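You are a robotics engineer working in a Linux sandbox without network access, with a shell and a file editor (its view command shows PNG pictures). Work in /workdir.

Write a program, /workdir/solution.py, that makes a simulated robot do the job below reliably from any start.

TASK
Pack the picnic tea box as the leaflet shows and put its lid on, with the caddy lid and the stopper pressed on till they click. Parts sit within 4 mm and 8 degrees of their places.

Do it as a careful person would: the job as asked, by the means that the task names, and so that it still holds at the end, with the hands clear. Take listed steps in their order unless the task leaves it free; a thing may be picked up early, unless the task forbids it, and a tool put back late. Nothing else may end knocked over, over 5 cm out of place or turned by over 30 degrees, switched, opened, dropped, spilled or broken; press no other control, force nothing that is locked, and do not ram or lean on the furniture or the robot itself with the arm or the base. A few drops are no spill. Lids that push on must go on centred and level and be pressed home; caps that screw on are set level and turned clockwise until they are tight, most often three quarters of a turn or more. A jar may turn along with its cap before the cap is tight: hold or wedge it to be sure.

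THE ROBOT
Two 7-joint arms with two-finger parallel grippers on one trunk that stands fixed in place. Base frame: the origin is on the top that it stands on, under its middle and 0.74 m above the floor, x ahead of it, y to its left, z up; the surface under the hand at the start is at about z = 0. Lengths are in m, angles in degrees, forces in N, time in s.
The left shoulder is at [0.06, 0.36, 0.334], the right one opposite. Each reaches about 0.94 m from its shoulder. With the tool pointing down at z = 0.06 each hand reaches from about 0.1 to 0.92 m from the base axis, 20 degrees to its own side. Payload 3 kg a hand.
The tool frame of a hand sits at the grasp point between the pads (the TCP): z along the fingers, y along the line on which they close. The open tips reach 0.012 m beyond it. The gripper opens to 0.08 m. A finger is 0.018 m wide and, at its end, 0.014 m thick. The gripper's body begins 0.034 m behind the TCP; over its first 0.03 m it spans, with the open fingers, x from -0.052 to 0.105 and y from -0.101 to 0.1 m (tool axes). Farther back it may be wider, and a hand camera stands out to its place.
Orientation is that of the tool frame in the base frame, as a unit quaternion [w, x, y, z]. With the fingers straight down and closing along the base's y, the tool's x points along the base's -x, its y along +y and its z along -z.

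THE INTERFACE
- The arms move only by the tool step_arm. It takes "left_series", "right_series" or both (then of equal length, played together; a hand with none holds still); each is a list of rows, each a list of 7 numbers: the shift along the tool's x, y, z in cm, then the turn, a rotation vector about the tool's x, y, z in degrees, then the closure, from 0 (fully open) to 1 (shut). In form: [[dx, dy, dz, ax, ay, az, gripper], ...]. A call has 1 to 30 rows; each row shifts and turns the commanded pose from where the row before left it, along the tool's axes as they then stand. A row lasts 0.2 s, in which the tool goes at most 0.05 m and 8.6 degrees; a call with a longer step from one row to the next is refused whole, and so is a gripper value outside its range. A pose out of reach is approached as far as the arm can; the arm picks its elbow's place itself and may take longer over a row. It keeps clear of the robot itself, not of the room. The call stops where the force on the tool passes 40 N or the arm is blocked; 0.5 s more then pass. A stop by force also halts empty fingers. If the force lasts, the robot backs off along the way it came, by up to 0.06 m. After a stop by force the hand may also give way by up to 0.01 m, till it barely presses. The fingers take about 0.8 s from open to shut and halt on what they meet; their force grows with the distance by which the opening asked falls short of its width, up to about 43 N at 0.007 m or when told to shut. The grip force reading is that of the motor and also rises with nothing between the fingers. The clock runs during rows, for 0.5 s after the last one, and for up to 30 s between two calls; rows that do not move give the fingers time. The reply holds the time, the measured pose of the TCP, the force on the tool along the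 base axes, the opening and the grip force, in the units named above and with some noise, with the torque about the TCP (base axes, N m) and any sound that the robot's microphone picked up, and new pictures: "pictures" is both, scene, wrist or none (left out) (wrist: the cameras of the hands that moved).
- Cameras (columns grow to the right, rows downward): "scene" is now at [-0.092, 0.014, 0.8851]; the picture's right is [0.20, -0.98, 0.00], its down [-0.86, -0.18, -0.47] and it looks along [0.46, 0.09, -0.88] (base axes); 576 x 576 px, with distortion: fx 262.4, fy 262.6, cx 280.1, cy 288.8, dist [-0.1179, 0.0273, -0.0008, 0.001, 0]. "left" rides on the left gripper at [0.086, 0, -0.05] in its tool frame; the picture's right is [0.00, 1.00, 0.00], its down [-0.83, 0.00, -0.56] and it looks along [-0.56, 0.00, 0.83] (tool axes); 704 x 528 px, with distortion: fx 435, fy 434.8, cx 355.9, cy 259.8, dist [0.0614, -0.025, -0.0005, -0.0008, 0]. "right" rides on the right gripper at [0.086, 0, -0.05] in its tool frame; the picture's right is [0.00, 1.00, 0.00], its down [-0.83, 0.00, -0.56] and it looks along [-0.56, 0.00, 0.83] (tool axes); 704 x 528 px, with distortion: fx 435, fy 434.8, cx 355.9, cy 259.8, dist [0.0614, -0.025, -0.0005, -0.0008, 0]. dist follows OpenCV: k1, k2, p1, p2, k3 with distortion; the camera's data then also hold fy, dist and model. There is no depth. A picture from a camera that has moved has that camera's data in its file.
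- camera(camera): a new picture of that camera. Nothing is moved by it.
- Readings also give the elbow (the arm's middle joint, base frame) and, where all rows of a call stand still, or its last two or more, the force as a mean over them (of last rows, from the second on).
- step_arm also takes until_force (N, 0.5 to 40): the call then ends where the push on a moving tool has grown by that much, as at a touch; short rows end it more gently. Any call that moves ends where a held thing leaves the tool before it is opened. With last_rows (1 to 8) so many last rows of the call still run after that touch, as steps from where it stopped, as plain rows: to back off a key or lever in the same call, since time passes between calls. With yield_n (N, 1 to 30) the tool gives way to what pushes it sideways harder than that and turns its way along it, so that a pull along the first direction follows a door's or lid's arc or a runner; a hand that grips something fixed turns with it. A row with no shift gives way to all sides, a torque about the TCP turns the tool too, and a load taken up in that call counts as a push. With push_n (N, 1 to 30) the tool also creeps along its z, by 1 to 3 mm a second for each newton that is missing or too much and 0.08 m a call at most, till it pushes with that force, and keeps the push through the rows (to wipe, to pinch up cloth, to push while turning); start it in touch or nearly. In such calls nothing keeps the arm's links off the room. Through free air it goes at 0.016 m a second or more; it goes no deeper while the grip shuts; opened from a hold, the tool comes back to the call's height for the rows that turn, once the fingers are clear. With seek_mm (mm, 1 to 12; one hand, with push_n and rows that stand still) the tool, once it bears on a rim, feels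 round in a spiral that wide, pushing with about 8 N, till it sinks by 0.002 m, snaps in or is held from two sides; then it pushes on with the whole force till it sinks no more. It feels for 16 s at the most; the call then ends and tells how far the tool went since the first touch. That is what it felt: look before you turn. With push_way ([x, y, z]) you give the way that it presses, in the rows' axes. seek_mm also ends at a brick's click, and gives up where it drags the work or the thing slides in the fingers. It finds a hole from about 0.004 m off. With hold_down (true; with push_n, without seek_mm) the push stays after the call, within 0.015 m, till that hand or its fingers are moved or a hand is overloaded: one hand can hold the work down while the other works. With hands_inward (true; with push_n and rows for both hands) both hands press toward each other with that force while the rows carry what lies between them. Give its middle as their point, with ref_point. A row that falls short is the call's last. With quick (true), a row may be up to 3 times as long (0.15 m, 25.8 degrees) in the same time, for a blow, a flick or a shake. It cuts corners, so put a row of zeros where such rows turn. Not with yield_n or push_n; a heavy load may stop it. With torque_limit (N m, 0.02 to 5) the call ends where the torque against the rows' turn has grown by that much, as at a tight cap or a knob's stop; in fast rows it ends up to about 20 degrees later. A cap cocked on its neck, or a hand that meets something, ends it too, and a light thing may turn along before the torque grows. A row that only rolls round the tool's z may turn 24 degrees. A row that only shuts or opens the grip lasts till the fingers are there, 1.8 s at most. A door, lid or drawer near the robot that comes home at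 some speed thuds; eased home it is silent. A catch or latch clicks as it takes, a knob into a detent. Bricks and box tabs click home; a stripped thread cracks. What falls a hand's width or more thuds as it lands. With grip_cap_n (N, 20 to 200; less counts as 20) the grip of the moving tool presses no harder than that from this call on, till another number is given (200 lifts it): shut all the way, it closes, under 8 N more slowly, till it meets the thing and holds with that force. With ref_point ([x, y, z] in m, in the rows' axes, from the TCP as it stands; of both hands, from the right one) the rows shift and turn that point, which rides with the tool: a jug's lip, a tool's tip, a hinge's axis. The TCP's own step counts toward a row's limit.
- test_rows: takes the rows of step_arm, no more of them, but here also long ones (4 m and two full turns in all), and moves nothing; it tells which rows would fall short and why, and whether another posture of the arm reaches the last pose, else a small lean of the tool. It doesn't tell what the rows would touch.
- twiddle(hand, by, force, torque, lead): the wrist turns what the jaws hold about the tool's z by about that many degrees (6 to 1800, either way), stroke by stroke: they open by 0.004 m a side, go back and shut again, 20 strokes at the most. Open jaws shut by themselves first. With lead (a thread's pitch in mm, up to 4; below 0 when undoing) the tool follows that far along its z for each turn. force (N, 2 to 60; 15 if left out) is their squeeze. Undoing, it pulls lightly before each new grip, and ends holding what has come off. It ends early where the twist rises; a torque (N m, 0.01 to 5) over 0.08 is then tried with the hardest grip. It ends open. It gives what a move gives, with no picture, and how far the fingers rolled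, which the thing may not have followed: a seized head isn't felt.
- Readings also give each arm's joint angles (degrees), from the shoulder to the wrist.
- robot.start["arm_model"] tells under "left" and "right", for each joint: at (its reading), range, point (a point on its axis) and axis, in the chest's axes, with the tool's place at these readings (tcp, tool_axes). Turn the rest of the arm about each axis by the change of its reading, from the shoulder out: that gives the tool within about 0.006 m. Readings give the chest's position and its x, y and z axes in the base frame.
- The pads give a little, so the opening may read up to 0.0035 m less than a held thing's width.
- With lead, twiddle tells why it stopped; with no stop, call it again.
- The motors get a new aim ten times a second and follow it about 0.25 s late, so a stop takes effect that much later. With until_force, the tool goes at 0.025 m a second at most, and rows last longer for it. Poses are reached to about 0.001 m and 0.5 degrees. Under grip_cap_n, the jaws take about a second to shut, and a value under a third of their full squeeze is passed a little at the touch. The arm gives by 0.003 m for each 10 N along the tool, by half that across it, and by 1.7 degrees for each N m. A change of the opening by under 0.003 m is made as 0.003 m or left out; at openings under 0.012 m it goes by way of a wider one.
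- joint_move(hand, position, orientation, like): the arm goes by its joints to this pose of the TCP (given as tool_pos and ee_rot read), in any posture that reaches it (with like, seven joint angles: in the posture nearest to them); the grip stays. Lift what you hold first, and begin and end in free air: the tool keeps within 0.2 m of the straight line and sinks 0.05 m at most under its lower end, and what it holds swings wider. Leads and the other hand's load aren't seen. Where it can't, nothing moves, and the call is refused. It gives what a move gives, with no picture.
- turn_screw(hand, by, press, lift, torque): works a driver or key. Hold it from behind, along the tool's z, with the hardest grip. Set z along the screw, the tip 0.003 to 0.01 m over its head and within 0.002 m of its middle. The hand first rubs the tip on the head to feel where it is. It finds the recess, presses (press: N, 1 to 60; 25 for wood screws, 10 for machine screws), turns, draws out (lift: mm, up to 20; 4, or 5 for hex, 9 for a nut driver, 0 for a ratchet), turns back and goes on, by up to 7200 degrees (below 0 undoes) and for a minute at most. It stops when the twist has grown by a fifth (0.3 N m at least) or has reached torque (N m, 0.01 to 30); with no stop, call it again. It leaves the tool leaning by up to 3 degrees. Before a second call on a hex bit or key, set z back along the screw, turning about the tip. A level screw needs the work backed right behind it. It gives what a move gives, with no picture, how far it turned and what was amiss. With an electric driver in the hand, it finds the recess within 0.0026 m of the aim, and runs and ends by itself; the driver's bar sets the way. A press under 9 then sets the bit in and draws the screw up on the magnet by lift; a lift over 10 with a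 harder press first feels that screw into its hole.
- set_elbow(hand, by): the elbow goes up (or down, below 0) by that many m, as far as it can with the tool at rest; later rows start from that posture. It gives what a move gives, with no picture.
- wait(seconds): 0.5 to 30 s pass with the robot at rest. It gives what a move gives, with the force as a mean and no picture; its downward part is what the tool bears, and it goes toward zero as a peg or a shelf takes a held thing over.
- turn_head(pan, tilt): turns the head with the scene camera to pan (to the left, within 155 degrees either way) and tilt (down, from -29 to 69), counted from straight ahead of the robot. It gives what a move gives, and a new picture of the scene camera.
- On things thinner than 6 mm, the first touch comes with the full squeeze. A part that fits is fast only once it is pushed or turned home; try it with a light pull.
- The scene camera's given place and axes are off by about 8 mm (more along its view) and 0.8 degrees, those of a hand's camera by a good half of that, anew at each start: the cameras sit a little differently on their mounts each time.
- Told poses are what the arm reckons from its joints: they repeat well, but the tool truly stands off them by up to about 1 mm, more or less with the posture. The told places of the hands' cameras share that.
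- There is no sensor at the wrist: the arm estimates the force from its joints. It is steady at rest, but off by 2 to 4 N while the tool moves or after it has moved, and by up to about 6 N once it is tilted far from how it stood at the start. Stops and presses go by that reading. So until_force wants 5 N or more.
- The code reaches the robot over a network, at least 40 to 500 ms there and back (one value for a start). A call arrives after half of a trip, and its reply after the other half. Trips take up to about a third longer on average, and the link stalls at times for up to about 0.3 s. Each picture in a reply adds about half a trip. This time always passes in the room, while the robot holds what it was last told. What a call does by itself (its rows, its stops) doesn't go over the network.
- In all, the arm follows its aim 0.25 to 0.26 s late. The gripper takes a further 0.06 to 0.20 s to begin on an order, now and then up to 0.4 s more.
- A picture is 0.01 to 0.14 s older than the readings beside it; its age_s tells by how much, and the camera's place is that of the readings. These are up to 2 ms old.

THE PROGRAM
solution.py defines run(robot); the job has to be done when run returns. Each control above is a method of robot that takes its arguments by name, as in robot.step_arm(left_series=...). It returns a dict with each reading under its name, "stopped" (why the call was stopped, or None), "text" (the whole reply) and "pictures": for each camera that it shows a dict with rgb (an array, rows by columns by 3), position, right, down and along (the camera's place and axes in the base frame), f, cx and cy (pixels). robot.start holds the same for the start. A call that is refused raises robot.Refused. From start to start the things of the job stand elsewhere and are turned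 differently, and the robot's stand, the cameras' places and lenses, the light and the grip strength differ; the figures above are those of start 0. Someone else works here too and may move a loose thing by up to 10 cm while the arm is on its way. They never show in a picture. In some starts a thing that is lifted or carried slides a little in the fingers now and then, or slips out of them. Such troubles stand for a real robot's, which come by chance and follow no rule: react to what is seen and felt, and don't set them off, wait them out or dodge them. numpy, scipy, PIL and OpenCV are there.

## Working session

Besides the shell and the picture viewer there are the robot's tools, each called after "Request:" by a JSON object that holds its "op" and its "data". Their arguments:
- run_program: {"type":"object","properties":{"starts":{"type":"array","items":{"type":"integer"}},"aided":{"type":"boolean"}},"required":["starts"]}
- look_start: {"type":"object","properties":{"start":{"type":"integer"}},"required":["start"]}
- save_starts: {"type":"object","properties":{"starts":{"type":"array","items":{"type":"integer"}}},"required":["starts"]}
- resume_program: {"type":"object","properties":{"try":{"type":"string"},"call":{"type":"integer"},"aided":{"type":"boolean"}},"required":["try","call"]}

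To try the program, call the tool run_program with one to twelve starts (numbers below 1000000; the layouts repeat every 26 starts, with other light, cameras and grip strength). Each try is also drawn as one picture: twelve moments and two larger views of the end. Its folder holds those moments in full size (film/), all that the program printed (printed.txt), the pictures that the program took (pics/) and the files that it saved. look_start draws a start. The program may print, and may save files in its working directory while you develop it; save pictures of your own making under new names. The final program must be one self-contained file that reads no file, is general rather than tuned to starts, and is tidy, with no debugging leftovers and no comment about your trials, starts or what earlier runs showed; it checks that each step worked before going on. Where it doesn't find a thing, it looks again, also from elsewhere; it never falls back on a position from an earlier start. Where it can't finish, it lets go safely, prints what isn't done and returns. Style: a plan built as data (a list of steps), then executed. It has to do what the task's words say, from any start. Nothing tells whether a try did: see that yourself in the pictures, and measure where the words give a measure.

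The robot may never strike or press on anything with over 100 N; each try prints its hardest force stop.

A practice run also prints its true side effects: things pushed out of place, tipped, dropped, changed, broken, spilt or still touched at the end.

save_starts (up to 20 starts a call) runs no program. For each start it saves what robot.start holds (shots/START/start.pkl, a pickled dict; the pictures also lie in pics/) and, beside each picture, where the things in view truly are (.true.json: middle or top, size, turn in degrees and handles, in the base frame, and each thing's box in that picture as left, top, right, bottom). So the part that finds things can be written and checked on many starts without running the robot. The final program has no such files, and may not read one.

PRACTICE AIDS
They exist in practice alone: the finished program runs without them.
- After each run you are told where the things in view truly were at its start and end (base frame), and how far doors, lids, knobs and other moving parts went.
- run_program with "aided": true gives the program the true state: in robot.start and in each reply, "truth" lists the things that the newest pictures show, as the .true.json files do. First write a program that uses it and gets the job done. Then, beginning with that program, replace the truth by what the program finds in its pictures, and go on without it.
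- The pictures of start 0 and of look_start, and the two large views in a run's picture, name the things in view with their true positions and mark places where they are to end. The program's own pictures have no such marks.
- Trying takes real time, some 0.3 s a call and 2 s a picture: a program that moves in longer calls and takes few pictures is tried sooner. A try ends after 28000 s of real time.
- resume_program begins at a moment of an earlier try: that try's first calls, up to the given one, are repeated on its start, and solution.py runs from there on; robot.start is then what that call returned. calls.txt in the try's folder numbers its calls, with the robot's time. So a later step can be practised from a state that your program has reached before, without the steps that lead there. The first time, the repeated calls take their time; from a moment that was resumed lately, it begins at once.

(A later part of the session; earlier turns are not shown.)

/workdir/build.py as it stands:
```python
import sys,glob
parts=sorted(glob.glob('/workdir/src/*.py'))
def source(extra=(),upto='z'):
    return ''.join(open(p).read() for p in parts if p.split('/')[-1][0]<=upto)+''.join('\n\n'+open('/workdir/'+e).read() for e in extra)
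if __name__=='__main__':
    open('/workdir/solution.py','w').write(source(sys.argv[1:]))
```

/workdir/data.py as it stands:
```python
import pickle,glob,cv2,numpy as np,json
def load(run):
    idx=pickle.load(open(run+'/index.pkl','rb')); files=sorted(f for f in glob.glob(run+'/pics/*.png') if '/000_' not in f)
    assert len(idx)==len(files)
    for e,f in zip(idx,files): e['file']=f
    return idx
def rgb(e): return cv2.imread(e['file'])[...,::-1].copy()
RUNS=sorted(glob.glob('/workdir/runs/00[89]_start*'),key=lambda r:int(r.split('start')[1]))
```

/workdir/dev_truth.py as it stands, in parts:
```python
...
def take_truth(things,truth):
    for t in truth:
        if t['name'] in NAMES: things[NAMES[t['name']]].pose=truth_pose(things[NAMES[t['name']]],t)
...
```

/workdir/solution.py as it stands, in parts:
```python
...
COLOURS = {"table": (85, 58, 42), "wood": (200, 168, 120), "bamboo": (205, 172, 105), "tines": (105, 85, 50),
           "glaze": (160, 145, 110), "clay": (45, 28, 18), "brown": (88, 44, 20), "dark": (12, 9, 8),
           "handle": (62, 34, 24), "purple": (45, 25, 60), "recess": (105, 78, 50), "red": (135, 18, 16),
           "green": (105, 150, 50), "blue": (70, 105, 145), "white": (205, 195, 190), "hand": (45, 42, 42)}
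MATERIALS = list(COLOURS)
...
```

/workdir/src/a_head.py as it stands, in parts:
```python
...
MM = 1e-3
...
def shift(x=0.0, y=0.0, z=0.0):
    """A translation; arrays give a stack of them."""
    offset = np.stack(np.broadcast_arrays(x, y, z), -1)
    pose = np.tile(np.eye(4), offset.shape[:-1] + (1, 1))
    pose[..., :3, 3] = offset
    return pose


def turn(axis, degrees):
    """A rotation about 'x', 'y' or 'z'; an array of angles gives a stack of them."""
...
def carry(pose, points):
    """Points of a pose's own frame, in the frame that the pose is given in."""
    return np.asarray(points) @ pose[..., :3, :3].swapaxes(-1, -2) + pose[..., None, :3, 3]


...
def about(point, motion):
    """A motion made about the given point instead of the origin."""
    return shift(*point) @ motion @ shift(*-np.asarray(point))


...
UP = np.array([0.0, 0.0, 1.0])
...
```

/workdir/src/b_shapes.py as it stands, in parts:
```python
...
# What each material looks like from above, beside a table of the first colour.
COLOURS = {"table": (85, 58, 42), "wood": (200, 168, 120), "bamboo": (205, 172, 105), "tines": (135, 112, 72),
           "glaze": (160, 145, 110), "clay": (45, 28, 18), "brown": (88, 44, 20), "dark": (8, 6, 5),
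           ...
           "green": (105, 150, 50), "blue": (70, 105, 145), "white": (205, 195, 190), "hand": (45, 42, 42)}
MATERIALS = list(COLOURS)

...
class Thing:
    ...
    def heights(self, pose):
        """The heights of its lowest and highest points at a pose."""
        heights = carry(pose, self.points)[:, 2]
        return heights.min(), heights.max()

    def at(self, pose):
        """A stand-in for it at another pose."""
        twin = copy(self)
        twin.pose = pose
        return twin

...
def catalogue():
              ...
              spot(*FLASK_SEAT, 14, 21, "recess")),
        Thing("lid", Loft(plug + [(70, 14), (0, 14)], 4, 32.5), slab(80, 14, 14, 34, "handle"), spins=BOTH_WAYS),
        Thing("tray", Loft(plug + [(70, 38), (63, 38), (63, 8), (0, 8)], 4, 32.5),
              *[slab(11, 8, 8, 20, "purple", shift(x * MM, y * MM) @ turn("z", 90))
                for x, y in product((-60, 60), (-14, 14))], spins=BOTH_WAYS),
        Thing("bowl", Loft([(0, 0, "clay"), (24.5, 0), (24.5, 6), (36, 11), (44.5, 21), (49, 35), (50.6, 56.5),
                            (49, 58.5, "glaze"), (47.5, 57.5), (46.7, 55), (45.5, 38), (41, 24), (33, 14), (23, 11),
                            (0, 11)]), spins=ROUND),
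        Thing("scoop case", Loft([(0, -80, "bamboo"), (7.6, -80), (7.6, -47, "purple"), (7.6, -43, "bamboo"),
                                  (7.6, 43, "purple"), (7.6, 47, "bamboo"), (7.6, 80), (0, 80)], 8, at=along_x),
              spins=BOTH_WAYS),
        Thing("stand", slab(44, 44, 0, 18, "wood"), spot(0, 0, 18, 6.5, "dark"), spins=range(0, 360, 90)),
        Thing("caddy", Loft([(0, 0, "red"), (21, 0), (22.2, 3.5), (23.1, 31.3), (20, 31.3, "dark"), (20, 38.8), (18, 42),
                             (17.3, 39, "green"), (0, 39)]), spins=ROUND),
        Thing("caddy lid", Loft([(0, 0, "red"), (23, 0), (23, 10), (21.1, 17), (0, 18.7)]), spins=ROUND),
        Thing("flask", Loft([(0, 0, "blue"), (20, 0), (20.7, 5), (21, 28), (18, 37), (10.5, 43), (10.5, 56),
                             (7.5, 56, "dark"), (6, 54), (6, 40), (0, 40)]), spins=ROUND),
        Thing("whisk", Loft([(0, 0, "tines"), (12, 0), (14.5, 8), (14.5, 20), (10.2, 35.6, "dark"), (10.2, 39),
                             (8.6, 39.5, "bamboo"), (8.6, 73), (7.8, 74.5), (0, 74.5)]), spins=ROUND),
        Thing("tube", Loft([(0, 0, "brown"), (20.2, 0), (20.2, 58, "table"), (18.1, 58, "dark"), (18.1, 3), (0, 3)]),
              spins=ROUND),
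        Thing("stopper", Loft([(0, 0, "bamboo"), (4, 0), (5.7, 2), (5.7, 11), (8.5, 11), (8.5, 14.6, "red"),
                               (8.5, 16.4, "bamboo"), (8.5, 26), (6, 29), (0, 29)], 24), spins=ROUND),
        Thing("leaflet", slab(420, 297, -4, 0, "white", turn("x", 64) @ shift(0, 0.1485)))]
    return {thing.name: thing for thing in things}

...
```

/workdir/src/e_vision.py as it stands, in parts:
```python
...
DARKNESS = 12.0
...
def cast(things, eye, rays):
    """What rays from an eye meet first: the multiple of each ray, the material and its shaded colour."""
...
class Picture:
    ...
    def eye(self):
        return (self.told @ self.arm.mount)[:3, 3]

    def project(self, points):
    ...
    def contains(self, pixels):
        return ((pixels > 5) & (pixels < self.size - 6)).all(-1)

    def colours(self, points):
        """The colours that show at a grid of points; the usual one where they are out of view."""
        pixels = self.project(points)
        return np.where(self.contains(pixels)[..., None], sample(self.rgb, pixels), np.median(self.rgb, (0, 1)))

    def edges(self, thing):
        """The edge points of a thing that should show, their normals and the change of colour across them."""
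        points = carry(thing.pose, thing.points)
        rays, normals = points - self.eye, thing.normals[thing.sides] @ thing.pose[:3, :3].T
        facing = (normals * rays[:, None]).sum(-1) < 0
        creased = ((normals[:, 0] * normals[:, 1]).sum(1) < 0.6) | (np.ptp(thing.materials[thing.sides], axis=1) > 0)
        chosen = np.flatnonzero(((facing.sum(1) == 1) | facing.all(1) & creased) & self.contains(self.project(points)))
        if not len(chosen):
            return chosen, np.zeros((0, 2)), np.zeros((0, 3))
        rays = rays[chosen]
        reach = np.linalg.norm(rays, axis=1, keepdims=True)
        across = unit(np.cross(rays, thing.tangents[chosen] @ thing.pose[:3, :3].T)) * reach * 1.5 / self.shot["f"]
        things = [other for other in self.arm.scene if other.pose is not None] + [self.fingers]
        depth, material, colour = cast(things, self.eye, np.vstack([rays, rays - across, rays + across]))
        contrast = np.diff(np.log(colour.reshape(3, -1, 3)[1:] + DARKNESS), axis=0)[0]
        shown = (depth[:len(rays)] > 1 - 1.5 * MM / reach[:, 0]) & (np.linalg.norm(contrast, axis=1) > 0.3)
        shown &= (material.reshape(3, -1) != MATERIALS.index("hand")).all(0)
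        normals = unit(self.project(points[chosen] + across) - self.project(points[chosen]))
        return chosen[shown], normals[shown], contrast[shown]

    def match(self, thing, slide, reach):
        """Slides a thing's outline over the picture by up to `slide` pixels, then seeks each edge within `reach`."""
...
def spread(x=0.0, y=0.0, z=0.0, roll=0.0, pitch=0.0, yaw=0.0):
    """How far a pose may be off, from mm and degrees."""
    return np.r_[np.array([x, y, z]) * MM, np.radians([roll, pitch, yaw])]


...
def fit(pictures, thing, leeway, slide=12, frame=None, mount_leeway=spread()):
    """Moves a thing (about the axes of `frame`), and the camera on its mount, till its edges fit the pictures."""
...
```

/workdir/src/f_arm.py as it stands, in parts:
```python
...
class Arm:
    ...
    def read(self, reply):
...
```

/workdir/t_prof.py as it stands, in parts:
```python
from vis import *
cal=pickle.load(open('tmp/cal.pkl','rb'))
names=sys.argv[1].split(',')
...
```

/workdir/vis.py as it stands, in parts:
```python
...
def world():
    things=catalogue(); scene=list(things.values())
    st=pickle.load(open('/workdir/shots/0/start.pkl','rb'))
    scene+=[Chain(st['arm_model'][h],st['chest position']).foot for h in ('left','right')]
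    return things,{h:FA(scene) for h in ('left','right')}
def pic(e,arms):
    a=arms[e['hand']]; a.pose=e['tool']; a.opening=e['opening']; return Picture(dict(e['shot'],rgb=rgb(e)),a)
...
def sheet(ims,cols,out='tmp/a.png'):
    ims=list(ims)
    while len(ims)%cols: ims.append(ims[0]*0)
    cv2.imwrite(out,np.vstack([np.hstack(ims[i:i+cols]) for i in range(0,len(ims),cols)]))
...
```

```bash
cd /workdir && cat > src/e_zfind.py <<'E'


# ---------------------------------------------------------------- finding

TABLE = np.array([[0.0, -0.86], [0.74, 0.72]])
TINTS = np.array([[0.3, 0.3, 0.3], [1.0, -1.0, 0.0], [0.0, 1.0, -1.0]], np.float32)


def grid(low, high, step, height):
    x, y = np.meshgrid(np.arange(low[0], high[0], step), np.arange(low[1], high[1], step), indexing="ij")
    return np.dstack([x, y, np.full(x.shape, height)])


def tints(rgb):
    """Brightness and hue, in a form that the strength and the colour of the light only add to."""
    return np.log(rgb + DARKNESS).astype(np.float32) @ TINTS.T


def likeness(pictures, thing):
    """How much of what the pictures show around a thing it explains, beyond what the other things do: 1 at best."""
    half = np.ptp(carry(thing.pose, thing.points), axis=0) @ [[0.6, 0], [0, 0.6], [0.3, 0.3]] + 0.005
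    points = grid(thing.centre[:2] - half, thing.centre[:2] + half, np.sqrt(half.prod()) / 14, thing.centre[2])
    unexplained = np.full(2, 3.0)
    for picture in pictures:
        inside = points[picture.contains(picture.project(points))]
        if len(inside) > 50:
            others = picture.blockers(thing)
            _, material, bare = cast(others, picture.eye, inside - picture.eye)
            drawn = np.array([cast(others + [thing], picture.eye, inside - picture.eye)[2], bare])
            errors = (tints(picture.colours(inside[None])) - tints(drawn))[:, material != MATERIALS.index("hand")]
            unexplained += ((errors - errors.sum(1, keepdims=True) / (errors.shape[1] + 1)) ** 2).sum((1, 2))
    return 1 - unexplained[0] / unexplained[1]


def guesses(pictures, thing, attitudes, area):
    """Poses at which some picture, drawn as a map, looks like the thing from above; the best come first."""
    size = np.linalg.norm(thing.high - thing.low)
    step, margin = np.clip(size / 40, 2.5 * MM, 5 * MM), size / 2 + 0.025
    found, maps = [], {}
    for pose in map(thing.resting, attitudes):
        half = step * np.ceil(np.abs(carry(pose, thing.points)[:, :2]).max(0) / step + 3)
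        points = grid(-half, half + step / 2, step, 0.0)
        sketch = cast([thing.at(pose)], 20 * UP, points.reshape(-1, 3) - 20 * UP)[2].reshape(points.shape)
        sketch, height = tints(cv2.GaussianBlur(sketch, (0, 0), 0.7)), round(0.85 * thing.heights(pose)[1], 2)
        for picture in pictures:
            if (picture, height) not in maps:
                low, high = np.clip([picture.eye[:2] - 0.45, picture.eye[:2] + 0.45], *area)
                points = grid(low - margin, high + margin, step, height)
                maps[picture, height] = points, tints(picture.colours(points))
            points, seen = maps[picture, height]
            gain = cv2.matchTemplate(seen, sketch, cv2.TM_CCOEFF) / ((sketch - sketch.mean((0, 1))) ** 2).sum()
            scores = cv2.matchTemplate(seen, sketch, cv2.TM_CCOEFF_NORMED) * np.sqrt(np.clip(gain, 0, 1))
            peaks = (scores == cv2.dilate(scores, np.ones((9, 9)))) & (scores > 0.15)
            found += [(scores[row, column], shift(*points[row, column, :2] + half) @ pose, picture)
                      for row, column in np.argwhere(peaks)]
    return [guess[1:] for guess in sorted(found, key=lambda guess: -guess[0])]


def find(pictures, thing, attitudes, area=TABLE, tries=8, log=None):
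    """Seeks a thing all over an area of the table; it is left where it fits best. Tells how sure that is."""
    thing.pose, best, tried = None, (0.0, None), []
    for pose, picture in guesses(pictures, thing, attitudes, area):
        twin = thing.at(pose)
        centre = twin.centre
        if any(np.linalg.norm(centre - other) < 0.02 for other in tried):
            continue
        if cast(picture.blockers(thing), picture.eye, centre[None] - picture.eye)[0] < 1.02:
            continue
        tried.append(centre)
        for flip in (0, 180) if thing.name in ('box','stopper') else (0,):
            twin = thing.at(about(centre, turn("z", flip)) @ pose)
            share, _ = fit([picture], twin, spread(12, 12, 0, 0, 0, 12), 12)
            like = likeness([picture], twin)
            if log is not None: log.append((twin, share, like, likeness(pictures, twin)))
            best = max(best, (share + like, twin.pose), key=lambda pair: pair[0])
        if len(tried) == tries:
            break
    thing.pose = best[1]
    return best[0]
E
python - <<'E'
s=open('/workdir/src/e_vision.py').read()
s=s.replace('''        things = [other for other in self.arm.scene if other.pose is not None] + [self.fingers]
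        depth, material, colour = cast(things, self.eye,''','''        depth, material, colour = cast(self.blockers(thing) + [thing], self.eye,''')
s=s.replace('''    def edges(self, thing):''','''    def blockers(self, thing):
        """All else that is known to stand about."""
        return [other for other in self.arm.scene if other.pose is not None and other.name != thing.name] + [self.fingers]

    def edges(self, thing):''')
open('/workdir/src/e_vision.py','w').write(s)
E
cat > t_find.py <<'E'
from vis import *
cal=pickle.load(open('tmp/cal.pkl','rb'))
ATT={'box':turn('z',np.arange(0,180,12.)),'lid':turn('z',np.arange(0,180,12.)),'tray':turn('z',np.arange(0,180,12.)),'scoop case':turn('z',np.arange(0,180,9.)),
 'stopper':turn('z',np.arange(0,180,30.))@turn('y',90),'stand':turn('z',np.arange(0,90,30.))}
res={}
for r in RUNS[int(sys.argv[1])::int(sys.argv[2])]:
    idx=load(r); things,arms=world(); T,_=world()
    for e in idx[:10][::-1]: take_truth(T,e['truth'])
    for h in arms: arms[h].mount=cal[r,h][0]
    ps=[pic(e,arms) for e in idx if e['tag']=='survey']
    things['leaflet'].pose=T['leaflet'].pose
    for n,th in things.items():
        if n=='leaflet': continue
        t=time.time(); log=[]; s=find(ps,th,ATT.get(n,[np.eye(4)]),log=log)
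        ref=T[n].centre if T[n].pose is not None else th.centre
        ok=[np.linalg.norm((l[0].centre-ref)[:2])<0.008 and (n!='box' or l[0].pose[:3,0]@T[n].pose[:3,0]>0.9) for l in log]
        f=lambda L:'%2d,%2d,%2d'%tuple(100*np.array(max(L,key=lambda l:l[1]+l[2])[1:])) if L else '   --   '
        res.setdefault(n,[]).append((time.time()-t,'%d:'%(ok.index(True) if any(ok) else -1)+f([l for l,o in zip(log,ok) if o])+'/'+f([l for l,o in zip(log,ok) if not o])))
for n,v in res.items():
    print('%10s'%n,'t %.1f'%np.mean([a for a,_ in v]),' '.join(b for _,b in v))
E
(python t_find.py 0 4 > tmp/o0 & python t_find.py 1 4 > tmp/o1; wait; cat tmp/o0 tmp/o1)
```

```text
       box t 8.6 0:87,32,35/79,17,21 0:90,37,41/80,21,25 0:93,29,29/79,13,14 1:88,49,43/72,33,27 1:82,32,33/73,16,19 1:88,35,35/77,16,20
       lid t 4.4 0:98,58,55/42,20, 8 0:98,73,68/44,20,13 0:98,51,48/50,20,10 0:94,54,51/45,12,-1 0:98,73,67/27, 9,12 0:83,51,51/51, 5,-14
      tray t 5.6 0:84,49,46/46,43,34 0:85,58,55/21,-4,-4 0:88,43,46/37,11,-15 0:81,36,29/18, 9, 9 0:82,53,53/15, 3, 4 0:85,45,35/21,-6,-7
      bowl t 4.4 0:83,43,38/45,-15,-28 0:90,25,21/22,-24,-64 0:85,49,44/28,10,-14 0:93,23,20/30, 0, 0 0:85,41,33/19,-23,-66 0:92,28,14/30, 8, 8
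scoop case t 5.4 0:90,63,60/55,29,27 0:93,54,53/58,29,25 0:93,61,60/66,28,22 0:79,58,41/77, 9, 9 0:91,49,40/58,26,19 0:93,55,54/55,28,26
     stand t 4.2 0:96,60,51/84, 7, 1 0:97,58,50/65,-8,-44 0:97,66,57/60, 8,-29 0:97,63,55/63, 2,-47 0:97,60,34/62, 2,-51 0:90,56,49/60,-10,-32
     caddy t 1.2 0:83,30,25/   --    0:89,32,44/   --    0:88,27,36/   --    0:90,43,45/12,-250,-275 0:85,29,29/   --    0:83,25,36/   --   
 caddy lid t 1.6 0:72,63,61/69,-19,-16 0:76,67,58/56,-40,-41 0:77,66,63/46,-86,-52 0:58,59,49/   --    0:76,52,39/62,-100,-111 0:64,50,39/51,-67,-96
     flask t 2.1 0:86,14,11/   --    0:89,18,12/13,-118,-118 0:89,23,21/20,-40,-54 0:87,25,23/42,-34,-43 0:94,30,17/13,-149,-144 0:84,19,23/51,-18,-19
     whisk t 5.1 0:90,10, 5/63,-13,-21 0:90, 9, 1/61, 6,-12 0:94,20, 1/33,-4,-16 0:86, 7, 5/64,-22,-46 1:87, 1, 3/67, 1,-64 0:92,12, 3/70,-15,-58
      tube t 4.9 0:67,56,55/73,25,-50 0:86,66,59/47,31,31 0:65,63,67/54, 9, 9 5:69, 9, 9/33,31,19 0:70,39,37/48,39, 1 0:72,49,44/35,26, 1
   stopper t 8.3 0:86,22, 7/70,18,13 0:92,40,40/75,26,17 0:94,37,17/60,11,13 0:92,47,37/73,30,20 0:91,45,27/73,23,17 0:87,41,31/70,11,11
       box t 8.2 1:91,36,36/77,19,22 0:88,33,35/72,12,21 1:89,43,42/76,28,26 0:88,44,43/74,24,26 3:89,34,38/78,17,23 1:91,37,36/78,18,23
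       lid t 4.0 0:98,59,55/39,22,12 0:93,50,44/46,16,10 0:86,59,55/39, 9, 5 0:95,54,51/38,17,18 0:91,58,60/50,29,13 0:93,55,49/45,14,21
      tray t 5.7 0:92,56,40/20,16,-36 0:75,42,41/12,13, 5 0:89,55,41/24,26,14 1:94,59,48/ 4,15,15 0:81,40,38/48,42,26 0:87,51,49/ 4,16,16
      bowl t 4.7 0:95,35,26/15, 3, 3 0:77,27,24/13,-36,-80 0:78,38,34/15, 3, 3 0:90,36,32/21, 3, 3 0:86,39,29/19,-25,-25 0:90,48,32/20, 2, 2
scoop case t 6.0 0:76,51,48/61,25,25 0:87,54,48/59,11, 7 0:88,53,49/51,18,13 0:94,67,53/64,34,34 0:93,55,56/68,30,30 0:92,50,50/51,26,22
     stand t 3.7 0:97,65,58/60,28, 4 0:96,62,54/64, 5,-30 0:96,65,57/59, 0,-38 0:96,63,54/57, 3,-36 0:92,39,49/59,-9,-25 0:96,61,54/64, 3,-20
     caddy t 1.1 0:94,32,42/   --    0:88,38,40/   --    0:78,26,43/   --    0:91,38,33/   --    0:84,39,33/   --    0:83,36,32/   --   
 caddy lid t 1.8 -1:   --   /70,36,36 0:73,51,49/57,-16,-12 0:89,57,53/43,-4,-25 0:65,45,41/71,-25,-14 0:69,49,42/71,-20,-18 0:66,57,51/56,-15,-38
     flask t 1.2 0:97,34,26/49,-97,-157 0:86,32,35/   --    0:83,35,33/52,-97,-150 0:86,23,11/   --    0:87,12,12/44,-23,-28 0:87,20, 7/49,-68,-64
     whisk t 4.6 1:86, 9, 7/57,-19,-79 2:91,-6,-5/37,-10,-24 0:92, 3,-1/61,-24,-66 0:90, 0, 0/58,-10,-37 3:86, 4, 3/67,-10,-38 0:88,26,13/69,-14,-25
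      tube t 5.1 0:73,55,48/57,19, 6 0:67,38,29/40,35, 1 1:64,17,19/39,22,22 0:79,72,57/38,42,12 0:63, 8, 0/56,-7,-149 0:85,64,55/59,28, 5
   stopper t 8.7 0:90,52,37/73,26,14 0:91,25,30/80,-1, 0 0:90,40,35/71,12,12 0:93,35,39/73,28,17 0:90,44,39/76,27,19 0:90,37,32/71,30,15
```

```bash
cd /workdir && cat > t_pal.py <<'E'
from vis import *
cal=pickle.load(open('tmp/cal.pkl','rb'))
D={}
for r in RUNS[::2]:
    idx=load(r); things,arms=world()
    for e in idx[:10][::-1]: take_truth(things,e['truth'])
    things['stopper'].pose=None
    for h in arms: arms[h].mount=cal[r,h][0]
    for e in idx:
        if not(e['tag']=='survey' or e['tag'].endswith('high')): continue
        take_truth(things,e['truth']); things['stopper'].pose=None; p=pic(e,arms); allk=p.blockers(things['stopper'])
        g=grid([0.1,-0.7],[0.6,0.55],0.02,0.0).reshape(-1,3); g=g[p.contains(p.project(g))]
        if len(g)<30: continue
        m=cast(allk,p.eye,g-p.eye)[1]; tab=np.median(np.log(p.colours(g[None])[0][m==0]+DARKNESS),0); D.setdefault(('table','',1),[]).append(tab)
        for th in things.values():
            if th.pose is None: continue
            half=np.ptp(carry(th.pose,th.points),axis=0)[:2]*0.6+0.01
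            g=grid(th.centre[:2]-half,th.centre[:2]+half,np.sqrt(half.prod())/14,th.centre[2]).reshape(-1,3); g=g[p.contains(p.project(g))]
            if len(g)<50: continue
            d,m,c=cast(allk,p.eye,g-p.eye); d2=cast([th],p.eye,g-p.eye)[0]; own=(d==d2)&np.isfinite(d)
            seen=np.log(p.colours(g[None])[0]+DARKNESS)-tab+np.log(PALETTE[0]+DARKNESS); nz=(c[:,0]/PALETTE[m][:,0]-0.6)/0.4
            for k in np.unique(m[own]):
                for up in (0,1):
                    s=own&(m==k)&((nz>0.6)==up)
                    if s.sum()>8: D.setdefault((MATERIALS[k],th.name,up),[]).append(np.median(seen[s],0))
for k in sorted(D):
    v=np.array(D[k])
    if len(v)>4: print(k,len(v),(np.exp(np.median(v,0))-DARKNESS).round(),'sd',v.std(0)[1].round(2),'model',(np.array(COLOURS[k[0]])*(1 if k[2] else .62)).round())
E
python t_pal.py
```

```text
('bamboo', 'scoop case', 0) 47 [95. 69. 37.] sd 0.52 model [127. 107.  65.]
('bamboo', 'scoop case', 1) 74 [184. 151.  98.] sd 0.19 model [205 172 105]
('bamboo', 'whisk', 0) 61 [124.  90.  48.] sd 0.32 model [127. 107.  65.]
('bamboo', 'whisk', 1) 39 [196. 166. 110.] sd 0.18 model [205 172 105]
('blue', 'flask', 0) 68 [46. 54. 62.] sd 0.34 model [43. 65. 90.]
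('blue', 'flask', 1) 66 [ 73.  88. 111.] sd 0.23 model [ 70 105 145]
('brown', 'tube', 0) 66 [37. 13.  6.] sd 0.38 model [55. 27. 12.]
('clay', 'bowl', 0) 74 [32. 19. 12.] sd 0.42 model [28. 17. 11.]
('clay', 'bowl', 1) 68 [67. 52. 40.] sd 0.32 model [45 28 18]
('dark', 'caddy', 0) 61 [19.  7.  4.] sd 0.34 model [5. 4. 3.]
('dark', 'flask', 0) 47 [14. 23. 37.] sd 0.52 model [5. 4. 3.]
('dark', 'flask', 1) 31 [19. 28. 39.] sd 0.6 model [8 6 5]
('dark', 'tube', 0) 52 [7. 3. 2.] sd 0.25 model [5. 4. 3.]
('dark', 'tube', 1) 29 [3. 2. 2.] sd 0.4 model [8 6 5]
('dark', 'whisk', 0) 49 [26. 17.  8.] sd 0.63 model [5. 4. 3.]
('dark', 'whisk', 1) 60 [66. 49. 28.] sd 0.46 model [8 6 5]
('glaze', 'bowl', 0) 67 [133. 112.  89.] sd 0.33 model [99. 90. 68.]
('glaze', 'bowl', 1) 69 [116.  98.  77.] sd 0.41 model [160 145 110]
('green', 'caddy', 1) 60 [ 92. 125.  52.] sd 0.16 model [105 150  50]
('handle', 'lid', 0) 12 [36. 15.  9.] sd 0.37 model [38. 21. 15.]
('handle', 'lid', 1) 35 [71. 46. 32.] sd 0.38 model [62 34 24]
('purple', 'box', 1) 55 [20.  9. 16.] sd 0.27 model [45 25 60]
('purple', 'scoop case', 1) 10 [93. 70. 58.] sd 0.38 model [45 25 60]
('recess', 'box', 1) 42 [57. 37. 22.] sd 0.33 model [105  78  50]
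('red', 'caddy', 0) 69 [45.  5.  4.] sd 0.33 model [84. 11. 10.]
('red', 'caddy', 1) 63 [47.  6.  5.] sd 0.2 model [135  18  16]
('red', 'caddy lid', 0) 71 [42.  5.  4.] sd 0.24 model [84. 11. 10.]
('red', 'caddy lid', 1) 68 [120.  23.  17.] sd 0.33 model [135  18  16]
('table', '', 1) 147 [85. 60. 40.] sd 0.2 model [85 58 42]
('table', 'tube', 1) 52 [77. 46. 29.] sd 0.31 model [85 58 42]
('tines', 'whisk', 0) 66 [71. 53. 30.] sd 0.36 model [84. 69. 45.]
('white', 'leaflet', 0) 42 [194. 184. 183.] sd 0.16 model [127. 121. 118.]
('wood', 'box', 0) 84 [118.  87.  60.] sd 0.27 model [124. 104.  74.]
('wood', 'box', 1) 57 [196. 166. 132.] sd 0.14 model [200 168 120]
('wood', 'lid', 0) 16 [85. 56. 33.] sd 0.4 model [124. 104.  74.]
('wood', 'lid', 1) 49 [196. 171. 144.] sd 0.2 model [200 168 120]
('wood', 'tray', 0) 44 [129.  99.  70.] sd 0.27 model [124. 104.  74.]
('wood', 'tray', 1) 42 [170. 142. 109.] sd 0.19 model [200 168 120]
```

```bash
cd /workdir && python - <<'E'
s=open('/workdir/src/b_shapes.py').read()
a=s.index('COLOURS = {'); b=s.index('MATERIALS =')
s=s[:a]+'''COLOURS = {"table": (85, 59, 41), "wood": (195, 162, 122), "bamboo": (190, 155, 95), "tines": (112, 85, 48),
           "glaze": (145, 125, 98), "clay": (48, 30, 20), "brown": (62, 24, 11), "dark": (8, 6, 5),
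           "handle": (64, 36, 25), "purple": (30, 15, 28), "recess": (70, 48, 30), "red": (108, 17, 14),
           "green": (92, 125, 52), "blue": (72, 90, 115), "white": (245, 235, 232), "hand": (45, 42, 42)}
'''+s[b:]
open('/workdir/src/b_shapes.py','w').write(s)
E
(python t_find.py 2 4 > tmp/o0 & python t_find.py 1 4 > tmp/o1; wait; cat tmp/o0 tmp/o1); grep -h -i -m2 "sound\|click" runs/*/calls.txt runs/*/printed.txt | head -5; tail -3 runs/009_start12/calls.txt | cut -c1-400
```

```text
       box t 10.8 1:89,58,56/78,41,41 1:89,45,50/81,33,38 0:87,48,46/75,33,33 0:92,55,50/81,37,37 0:91,41,42/85,26,28 1:92,42,39/79,29,28
       lid t 3.8 0:98,74,70/45,29,23 0:93,65,59/47,22,14 0:96,54,49/43,18,19 0:93,58,53/39,21,10 0:98,69,62/58,24,16 0:98,63,59/57,14,22
      tray t 5.1 0:86,52,51/54,23,-20 0:82,42,39/28,23,12 0:84,45,50/32,-7,-7 1:86,54,51/30,14,-6 0:84,52,43/52,32,25 0:89,49,48/34,13,-10
      bowl t 4.5 0:84,44,37/31,12,-6 0:77,33,26/ 6,-19,-17 0:93,35,31/33,14,14 0:85,40,37/19, 5, 5 0:85,28,20/47,-13,-27 0:86,26,23/29,12,-4
scoop case t 5.0 -1:   --   /38,-8,-18 0:91,57,52/67,32,28 0:93,44,30/58,37,26 0:76,45,45/43,21,21 0:92,51,49/83,16,16 0:80,61,37/47,32,14
     stand t 3.0 0:97,53,47/67, 4,-29 0:93,41,45/57, 9,-19 0:97,63,51/65, 0,-37 0:96,63,54/61, 8,-17 0:97,64,51/66, 9,-22 0:97,60,57/72,40,-63
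     caddy t 1.1 0:76,35,48/   --    0:84,38,29/41,-195,-188 0:87,58,43/   --    0:82,43,46/30,-184,-209 0:90,31,39/   --    0:86,51,49/   --   
 caddy lid t 3.1 0:65,77,56/44,-8,-61 0:72,49,34/55,-2,-1 0:95,39,46/71,-3,-5 0:73,51,41/75,-15,-17 0:79,67,55/58, 1,-59 0:80,47,39/63,-8,-7
     flask t 2.4 0:90,20,22/57,-196,-196 0:90,41,38/50,-4,-18 0:88,14,19/46,-35,-39 0:89,20,13/56,-130,-193 0:85,42,44/31,-23,-39 0:86,38,41/43,-8,-8
     whisk t 4.2 3:83,-24,-10/54, 4,-14 0:81,-4, 4/58, 2,-64 1:93, 7, 3/43,-13,-25 0:90,11, 6/55,-18,-50 2:90,18,12/59,-16,-43 5:77,-1,-12/74,-3,-37
      tube t 4.4 0:69,61,61/51, 8,-3 0:63,45,37/50,32,32 0:71,57,58/58,24,24 0:92,63,59/49,39,-6 0:91,70,53/53,33,33 0:63,40,22/37,24,-37
   stopper t 7.4 0:85,49,46/90,19,17 0:90,45,42/80,28,19 0:88,40,28/74,12,12 0:91,39,21/70,16,10 0:92,45,37/68,29,23 0:86,41,21/60, 9,10
       box t 10.7 1:92,51,48/79,38,37 0:89,41,43/75,24,31 1:85,53,54/77,40,41 0:89,61,61/76,44,47 1:90,49,53/80,35,40 1:92,50,48/80,35,38
       lid t 3.5 0:98,60,56/38,24,13 0:93,51,45/46,18,13 0:86,60,56/39,12, 8 0:95,54,51/37,20,20 0:91,58,61/50,30,14 0:93,55,49/45,16,23
      tray t 5.6 0:92,56,40/18,17,-36 0:75,42,41/14,10, 2 0:89,55,41/24,25,14 1:94,60,49/ 3,14,14 0:81,40,38/48,41,26 0:87,52,49/ 5,15,15
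      bowl t 4.0 0:94,33,25/13, 5, 5 0:76,25,23/27,-6,-16 0:76,36,33/13, 5, 5 2:89,33,30/21, 4, 4 0:83,34,26/22,-18,-17 0:89,46,32/15, 6, 6
scoop case t 4.3 0:76,48,45/61,24,24 0:85,52,46/57,12, 9 0:87,51,48/44,29,25 0:93,65,51/61,35,33 0:92,53,53/65,29,29 0:90,48,48/45, 8,-14
     stand t 3.7 0:97,64,58/62,27, 3 0:96,62,54/65,10,-26 0:96,64,57/59, 3,-35 0:96,63,54/57, 4,-34 0:92,38,49/61,-5,-22 0:96,62,54/65, 7,-17
     caddy t 1.1 0:94,39,47/   --    0:86,46,48/   --    0:78,31,48/   --    0:91,45,39/   --    0:84,46,40/   --    0:84,41,37/   --   
 caddy lid t 3.4 -1:   --   /70,42,43 0:66,54,53/49,-9,-32 0:79,59,55/52,-5,-21 0:67,52,49/65,-19,-11 0:66,51,44/41, 0,-53 0:63,61,55/58,-1,-21
     flask t 2.7 0:96,33,26/49,-74,-123 0:86,33,36/49,-19,-36 0:87,34,32/53,-86,-132 0:88,30,21/47,-116,-175 0:87,18,18/39,-44,-40 0:88,24,15/48,-32,-89
     whisk t 4.7 3:87,10, 5/59,-17,-78 2:91,10,10/67,-8,-20 1:92,11, 6/64,-20,-61 0:92, 2,-2/57,-13,-40 3:92, 8, 2/70,-11,-48 1:86,20, 4/77,-14,-31
      tube t 3.9 0:70,52,43/52,24,15 0:62,30,17/53,36, 4 1:59,10,16/39,31,31 0:72,68,58/53,15,-4 0:60,-1,-11/19, 9,-2 0:82,65,60/66,14,-2
   stopper t 7.4 0:90,50,37/74,26,16 0:90,28,32/79, 6, 3 0:89,42,39/73,13,13 0:93,33,36/73,26,20 0:89,44,39/74,13, 9 0:90,35,33/74,28,18
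97 150.5 s joint_move
98 151.6 s wait
99 151.7 s camera
```

```bash
cd /workdir && cat > t_see.py <<'E'
from vis import *
cal=pickle.load(open('tmp/cal.pkl','rb'))
ims=[]
for a in sys.argv[1:]:
    i,n=a.split(':'); r=RUNS[int(i)]; idx=load(r); things,arms=world()
    for e in idx[:10][::-1]: take_truth(things,e['truth'])
    for h in arms: arms[h].mount=cal[r,h][0]
    row=[]
    for p in [pic(e,arms) for e in idx if e['tag']=='survey']:
        th=things[n]
        if p.contains(p.project(th.centre[None]))[0]:
            uv=p.project(th.centre[None])[0]; z=4 if n!='scoop case' else 2
            im=cv2.warpAffine((255*(p.shot['rgb']/255.)**0.8).astype(np.uint8)[...,::-1],np.array([[z,0,150-uv[0]*z],[0,z,150-uv[1]*z]]),(300,300))
            m=p.match(th,0,2)
            for q in (p.project(carry(th.pose,m.points))-uv)*z+150: cv2.circle(im,tuple(np.round(q).astype(int).tolist()),0,(0,255,0),-1)
            cv2.putText(im,a+' %.2f'%likeness([p],th),(2,14),0,0.5,(255,255,0)); ims.append(im)
sheet(ims,5)
E
python t_see.py 2:whisk 22:whisk 9:tube 17:tube 5:tube 2:"scoop case" 1:"caddy lid"
```

```text
(no output)
```

View /workdir/tmp/a.png

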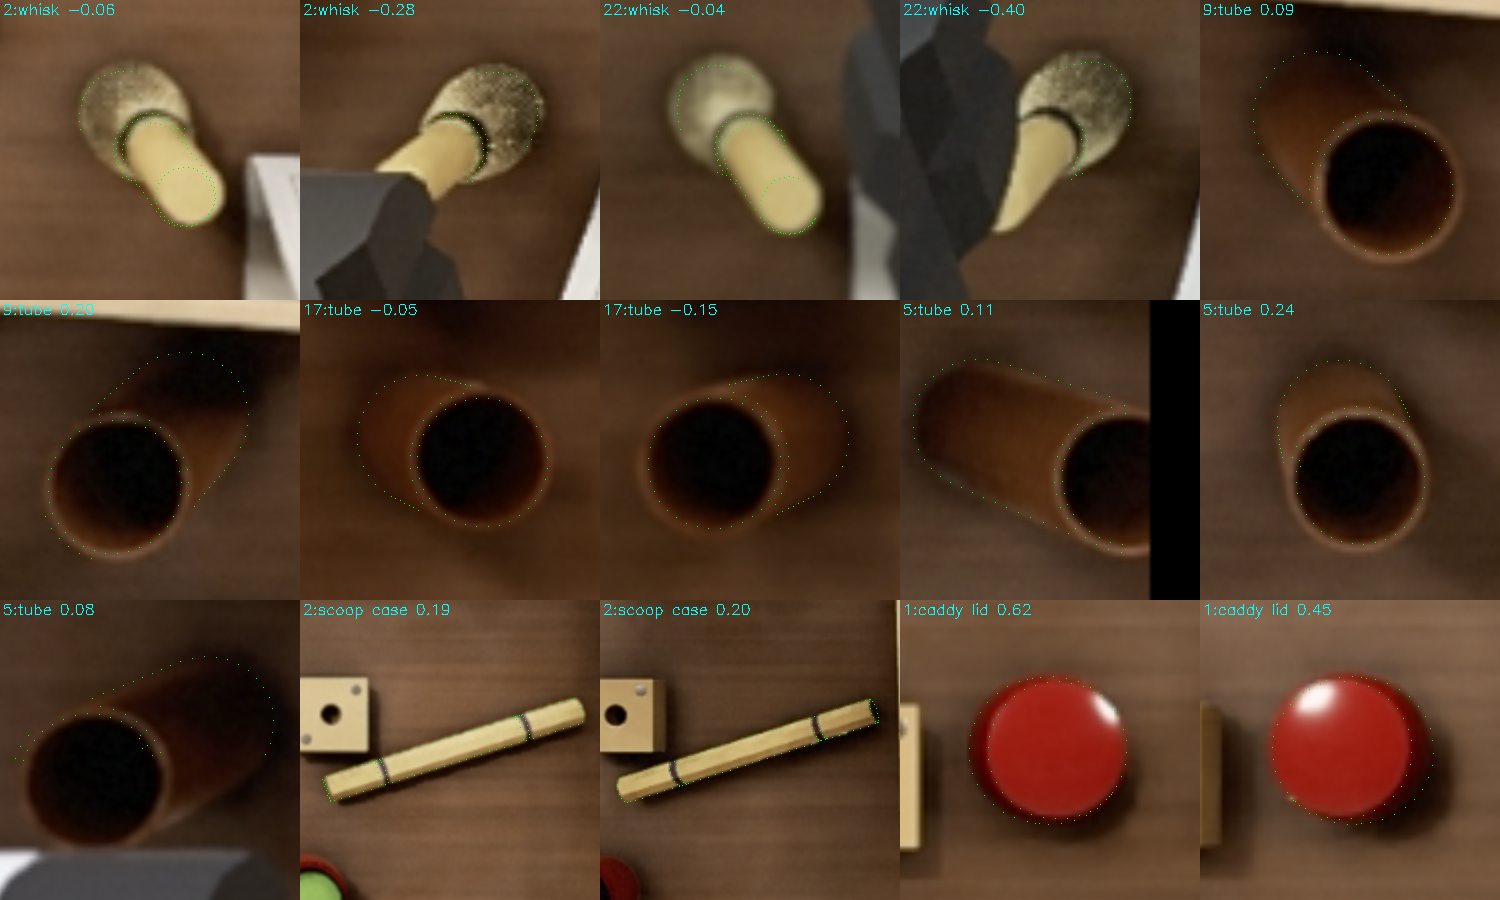

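```bash
cd /workdir && python - <<'E'
s=open('/workdir/src/e_zfind.py').read()
a=s.index('def likeness('); b=s.index('def guesses(')
s=s[:a]+'''def sketch(things, eye, points):
    """The tints that things should show at a grid of points, and where the hand is in the way."""
    _, material, colour = cast(things, eye, points.reshape(-1, 3) - eye)
    hidden = material.reshape(points.shape[:2]) == MATERIALS.index("hand")
    return tints(colour.reshape(points.shape)), hidden


def likeness(pictures, thing):
    """How well a thing accounts for what the pictures show around it and other things do not; 1 at best."""
    half = np.ptp(carry(thing.pose, thing.points), axis=0) @ [[0.6, 0], [0, 0.6], [0.3, 0.3]] + 0.005
    points = grid(thing.centre[:2] - half, thing.centre[:2] + half, np.sqrt(half.prod()) / 16, thing.centre[2])
    products = np.eye(2)
    for picture in pictures:
        shown = picture.contains(picture.project(points))
        if shown.any():
            bare, hidden = sketch(picture.blockers(thing), picture.eye, points)
            drawn, _ = sketch(picture.blockers(thing) + [thing], picture.eye, points)
            changes = (np.array([drawn, tints(picture.colours(points))]) - bare)[:, shown & ~hidden]
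            changes = (changes - changes.sum(1, keepdims=True) / (changes.shape[1] + 1)).reshape(2, -1)
            products += changes @ changes.T
    (drawn, shared), (_, seen) = products
    return max(shared, 0) / np.sqrt(drawn * seen) * np.sqrt(np.clip(shared / drawn, 0, 1))


'''+s[b:]
s=s.replace('''    return np.log(rgb + DARKNESS).astype(np.float32) @ TINTS.T''','''    return np.log(cv2.GaussianBlur(rgb.astype(np.float32), (0, 0), 0.7) + DARKNESS) @ TINTS.T''')
s=s.replace('''        points = grid(-half, half + step / 2, step, 0.0)
        sketch = cast([thing.at(pose)], 20 * UP, points.reshape(-1, 3) - 20 * UP)[2].reshape(points.shape)
        sketch, height = tints(cv2.GaussianBlur(sketch, (0, 0), 0.7)), round(0.85 * thing.heights(pose)[1], 2)
''','''        drawn, _ = sketch([thing.at(pose)], 20 * UP, grid(-half, half + step / 2, step, 0.0))
        height = round(0.85 * thing.heights(pose)[1], 2)
''')
s=s.replace('(seen, sketch, cv2','(seen, drawn, cv2').replace('((sketch - sketch.mean','((drawn - drawn.mean')
s=s.replace('spread(12, 12, 0, 0, 0, 12), 12)','spread(12, 12, 0, 0, 0, 12), 4)')
open('/workdir/src/e_zfind.py','w').write(s)
s=open('/workdir/src/b_shapes.py').read()
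s=s.replace('(12, 0), (14.5, 8), (14.5, 20), (10.2, 35.6, "dark")','(13, 0), (15, 7), (15, 18), (10.2, 35.6, "clay")')
open('/workdir/src/b_shapes.py','w').write(s)
E
(python t_find.py 2 4 > tmp/o0 & python t_find.py 1 4 > tmp/o1; wait; cat tmp/o0 tmp/o1)
```

```text
       box t 9.8 1:89,77,78/78,62,66 1:89,69,74/81,54,63 0:87,72,72/75,55,58 0:92,73,71/81,55,58 0:91,63,66/85,48,54 1:88,56,60/78,44,50
       lid t 3.4 0:98,90,88/45,73,70 0:93,88,84/47,63,52 0:96,69,66/43,64,64 0:93,75,71/45,64,60 0:98,86,81/58,65,54 0:98,81,80/57,52,58
      tray t 4.7 0:86,80,80/35,39,21 0:82,73,69/22,63,59 0:85,73,77/18,53,45 1:86,78,78/30,50,37 0:84,81,72/53,65,56 0:89,78,79/33,40,22
      bowl t 3.8 0:81,78,65/30,34,15 0:76,70,61/12,21, 4 0:94,68,62/29,48,26 0:86,70,67/ 0,45,17 0:86,60,55/50,19, 9 1:86,53,50/ 0,37,14
scoop case t 3.9 -1:   --   /38,51,30 0:91,88,85/67,65,63 0:93,68,58/50,71,66 0:76,80,80/43,61,61 0:91,82,81/83,46,46 0:80,89,70/47,70,49
     stand t 2.9 0:97,79,75/67,35,14 0:95,85,78/57,40,27 0:97,86,77/65,28,13 0:96,85,80/61,35,18 0:97,87,77/66,39,21 0:97,85,82/68,44,24
     caddy t 0.9 0:76,68,82/   --    0:84,72,69/41,19,10 0:87,88,78/   --    0:82,78,79/33,19, 8 0:90,69,74/   --    0:86,78,76/   --   
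 caddy lid t 2.9 0:65,91,75/55,17,12 0:74,74,59/75,21,19 -1:   --   /62,62,32 0:75,72,63/57,32,23 0:84,86,74/87,19,17 0:80,67,60/68,25,12
     flask t 1.8 0:90,63,54/36,29,21 0:90,67,65/47,27,18 0:88,47,47/37,13, 6 0:89,46,37/   --    0:85,75,75/46,17,10 0:86,68,69/52, 0, 0
     whisk t 3.8 3:80, 0,36/56,45,16 2:84,65,54/62,60, 5 2:91,56,47/56,47,15 1:92,52,55/58,57,25 2:89,57,47/60,55, 4 5:80,51,36/74,40,14
      tube t 3.8 0:69,80,81/60,45, 0 0:63,74,68/50,61,61 0:71,78,77/32,43,28 0:90,80,77/47,69,31 0:91,83,70/52,62,62 0:63,67,57/55,43,21
   stopper t 6.6 -1:   --   /90,59,57 0:90,86,82/80,65,59 0:88,76,67/62,67,55 0:91,79,64/63,58,56 0:90,79,76/68,65,62 0:86,83,63/54,62,51
       box t 9.6 1:92,74,73/79,61,63 0:89,66,66/75,49,53 1:85,74,74/77,63,64 0:89,81,81/76,65,71 1:89,74,76/80,59,65 1:91,69,69/80,55,58
       lid t 3.5 0:98,85,84/35,70,61 0:93,67,64/46,63,58 0:86,82,76/41,65,61 0:95,74,74/39,64,65 0:91,80,81/49,64,48 0:93,74,71/45,59,63
      tray t 4.8 0:92,85,71/18,56, 9 0:75,75,73/12,53,49 0:88,80,71/21,58,23 1:82,67,76/ 4,50,50 0:81,65,66/48,75,57 0:87,82,80/ 8,49,28
      bowl t 4.2 0:94,60,54/22,39,39 0:91,57,54/27,24,14 0:76,63,61/44,18, 2 2:90,62,59/46, 0, 0 0:81,68,60/31, 1, 0 0:89,73,62/45, 2,10
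scoop case t 3.8 0:76,80,77/61,55,55 0:85,80,78/53,53,50 0:77,74,75/44,65,61 0:93,85,74/61,67,64 0:92,81,82/70,75,75 0:90,80,80/53,63,58
     stand t 2.7 0:96,87,81/62,61,37 0:96,87,81/65,40,19 0:96,87,83/59,32,13 0:96,87,80/56,37,14 0:97,87,79/54,31,12 0:96,86,80/65,33,15
     caddy t 0.8 0:94,68,76/27,12, 0 0:86,79,83/   --    0:78,69,79/   --    0:91,83,77/   --    0:84,75,72/13, 9, 0 0:84,72,68/36, 7, 3
 caddy lid t 2.8 -1:   --   /70,68,69 0:66,73,71/70,20,13 0:77,76,73/67,21,17 0:63,74,72/48,24,12 0:66,73,67/58,17,14 0:63,79,75/55,30,19
     flask t 1.8 0:96,63,57/49, 0, 0 0:86,65,65/48,19,11 0:87,73,67/53, 0, 0 0:88,62,48/   --    0:87,46,45/36, 0, 3 0:88,51,40/48,23,10
     whisk t 3.7 3:90,44,42/63,50, 4 4:92,53,48/71,48,33 1:93,64,56/66,40,11 1:94,56,50/60,47,27 3:93,44,44/73,65, 9 1:86,71,58/59,48,13
      tube t 3.7 0:70,76,65/56,57,47 0:62,64,58/42,64,36 2:59,48,50/39,58,58 0:72,86,78/36,51,30 0:60,47,44/47,39, 2 0:83,86,82/63,67, 7
   stopper t 6.4 0:90,88,79/74,66,59 0:90,68,67/79,45,36 0:89,82,79/73,50,50 0:93,74,77/73,65,63 -1:   --   /85,60,29 0:90,77,72/70,63,61
```

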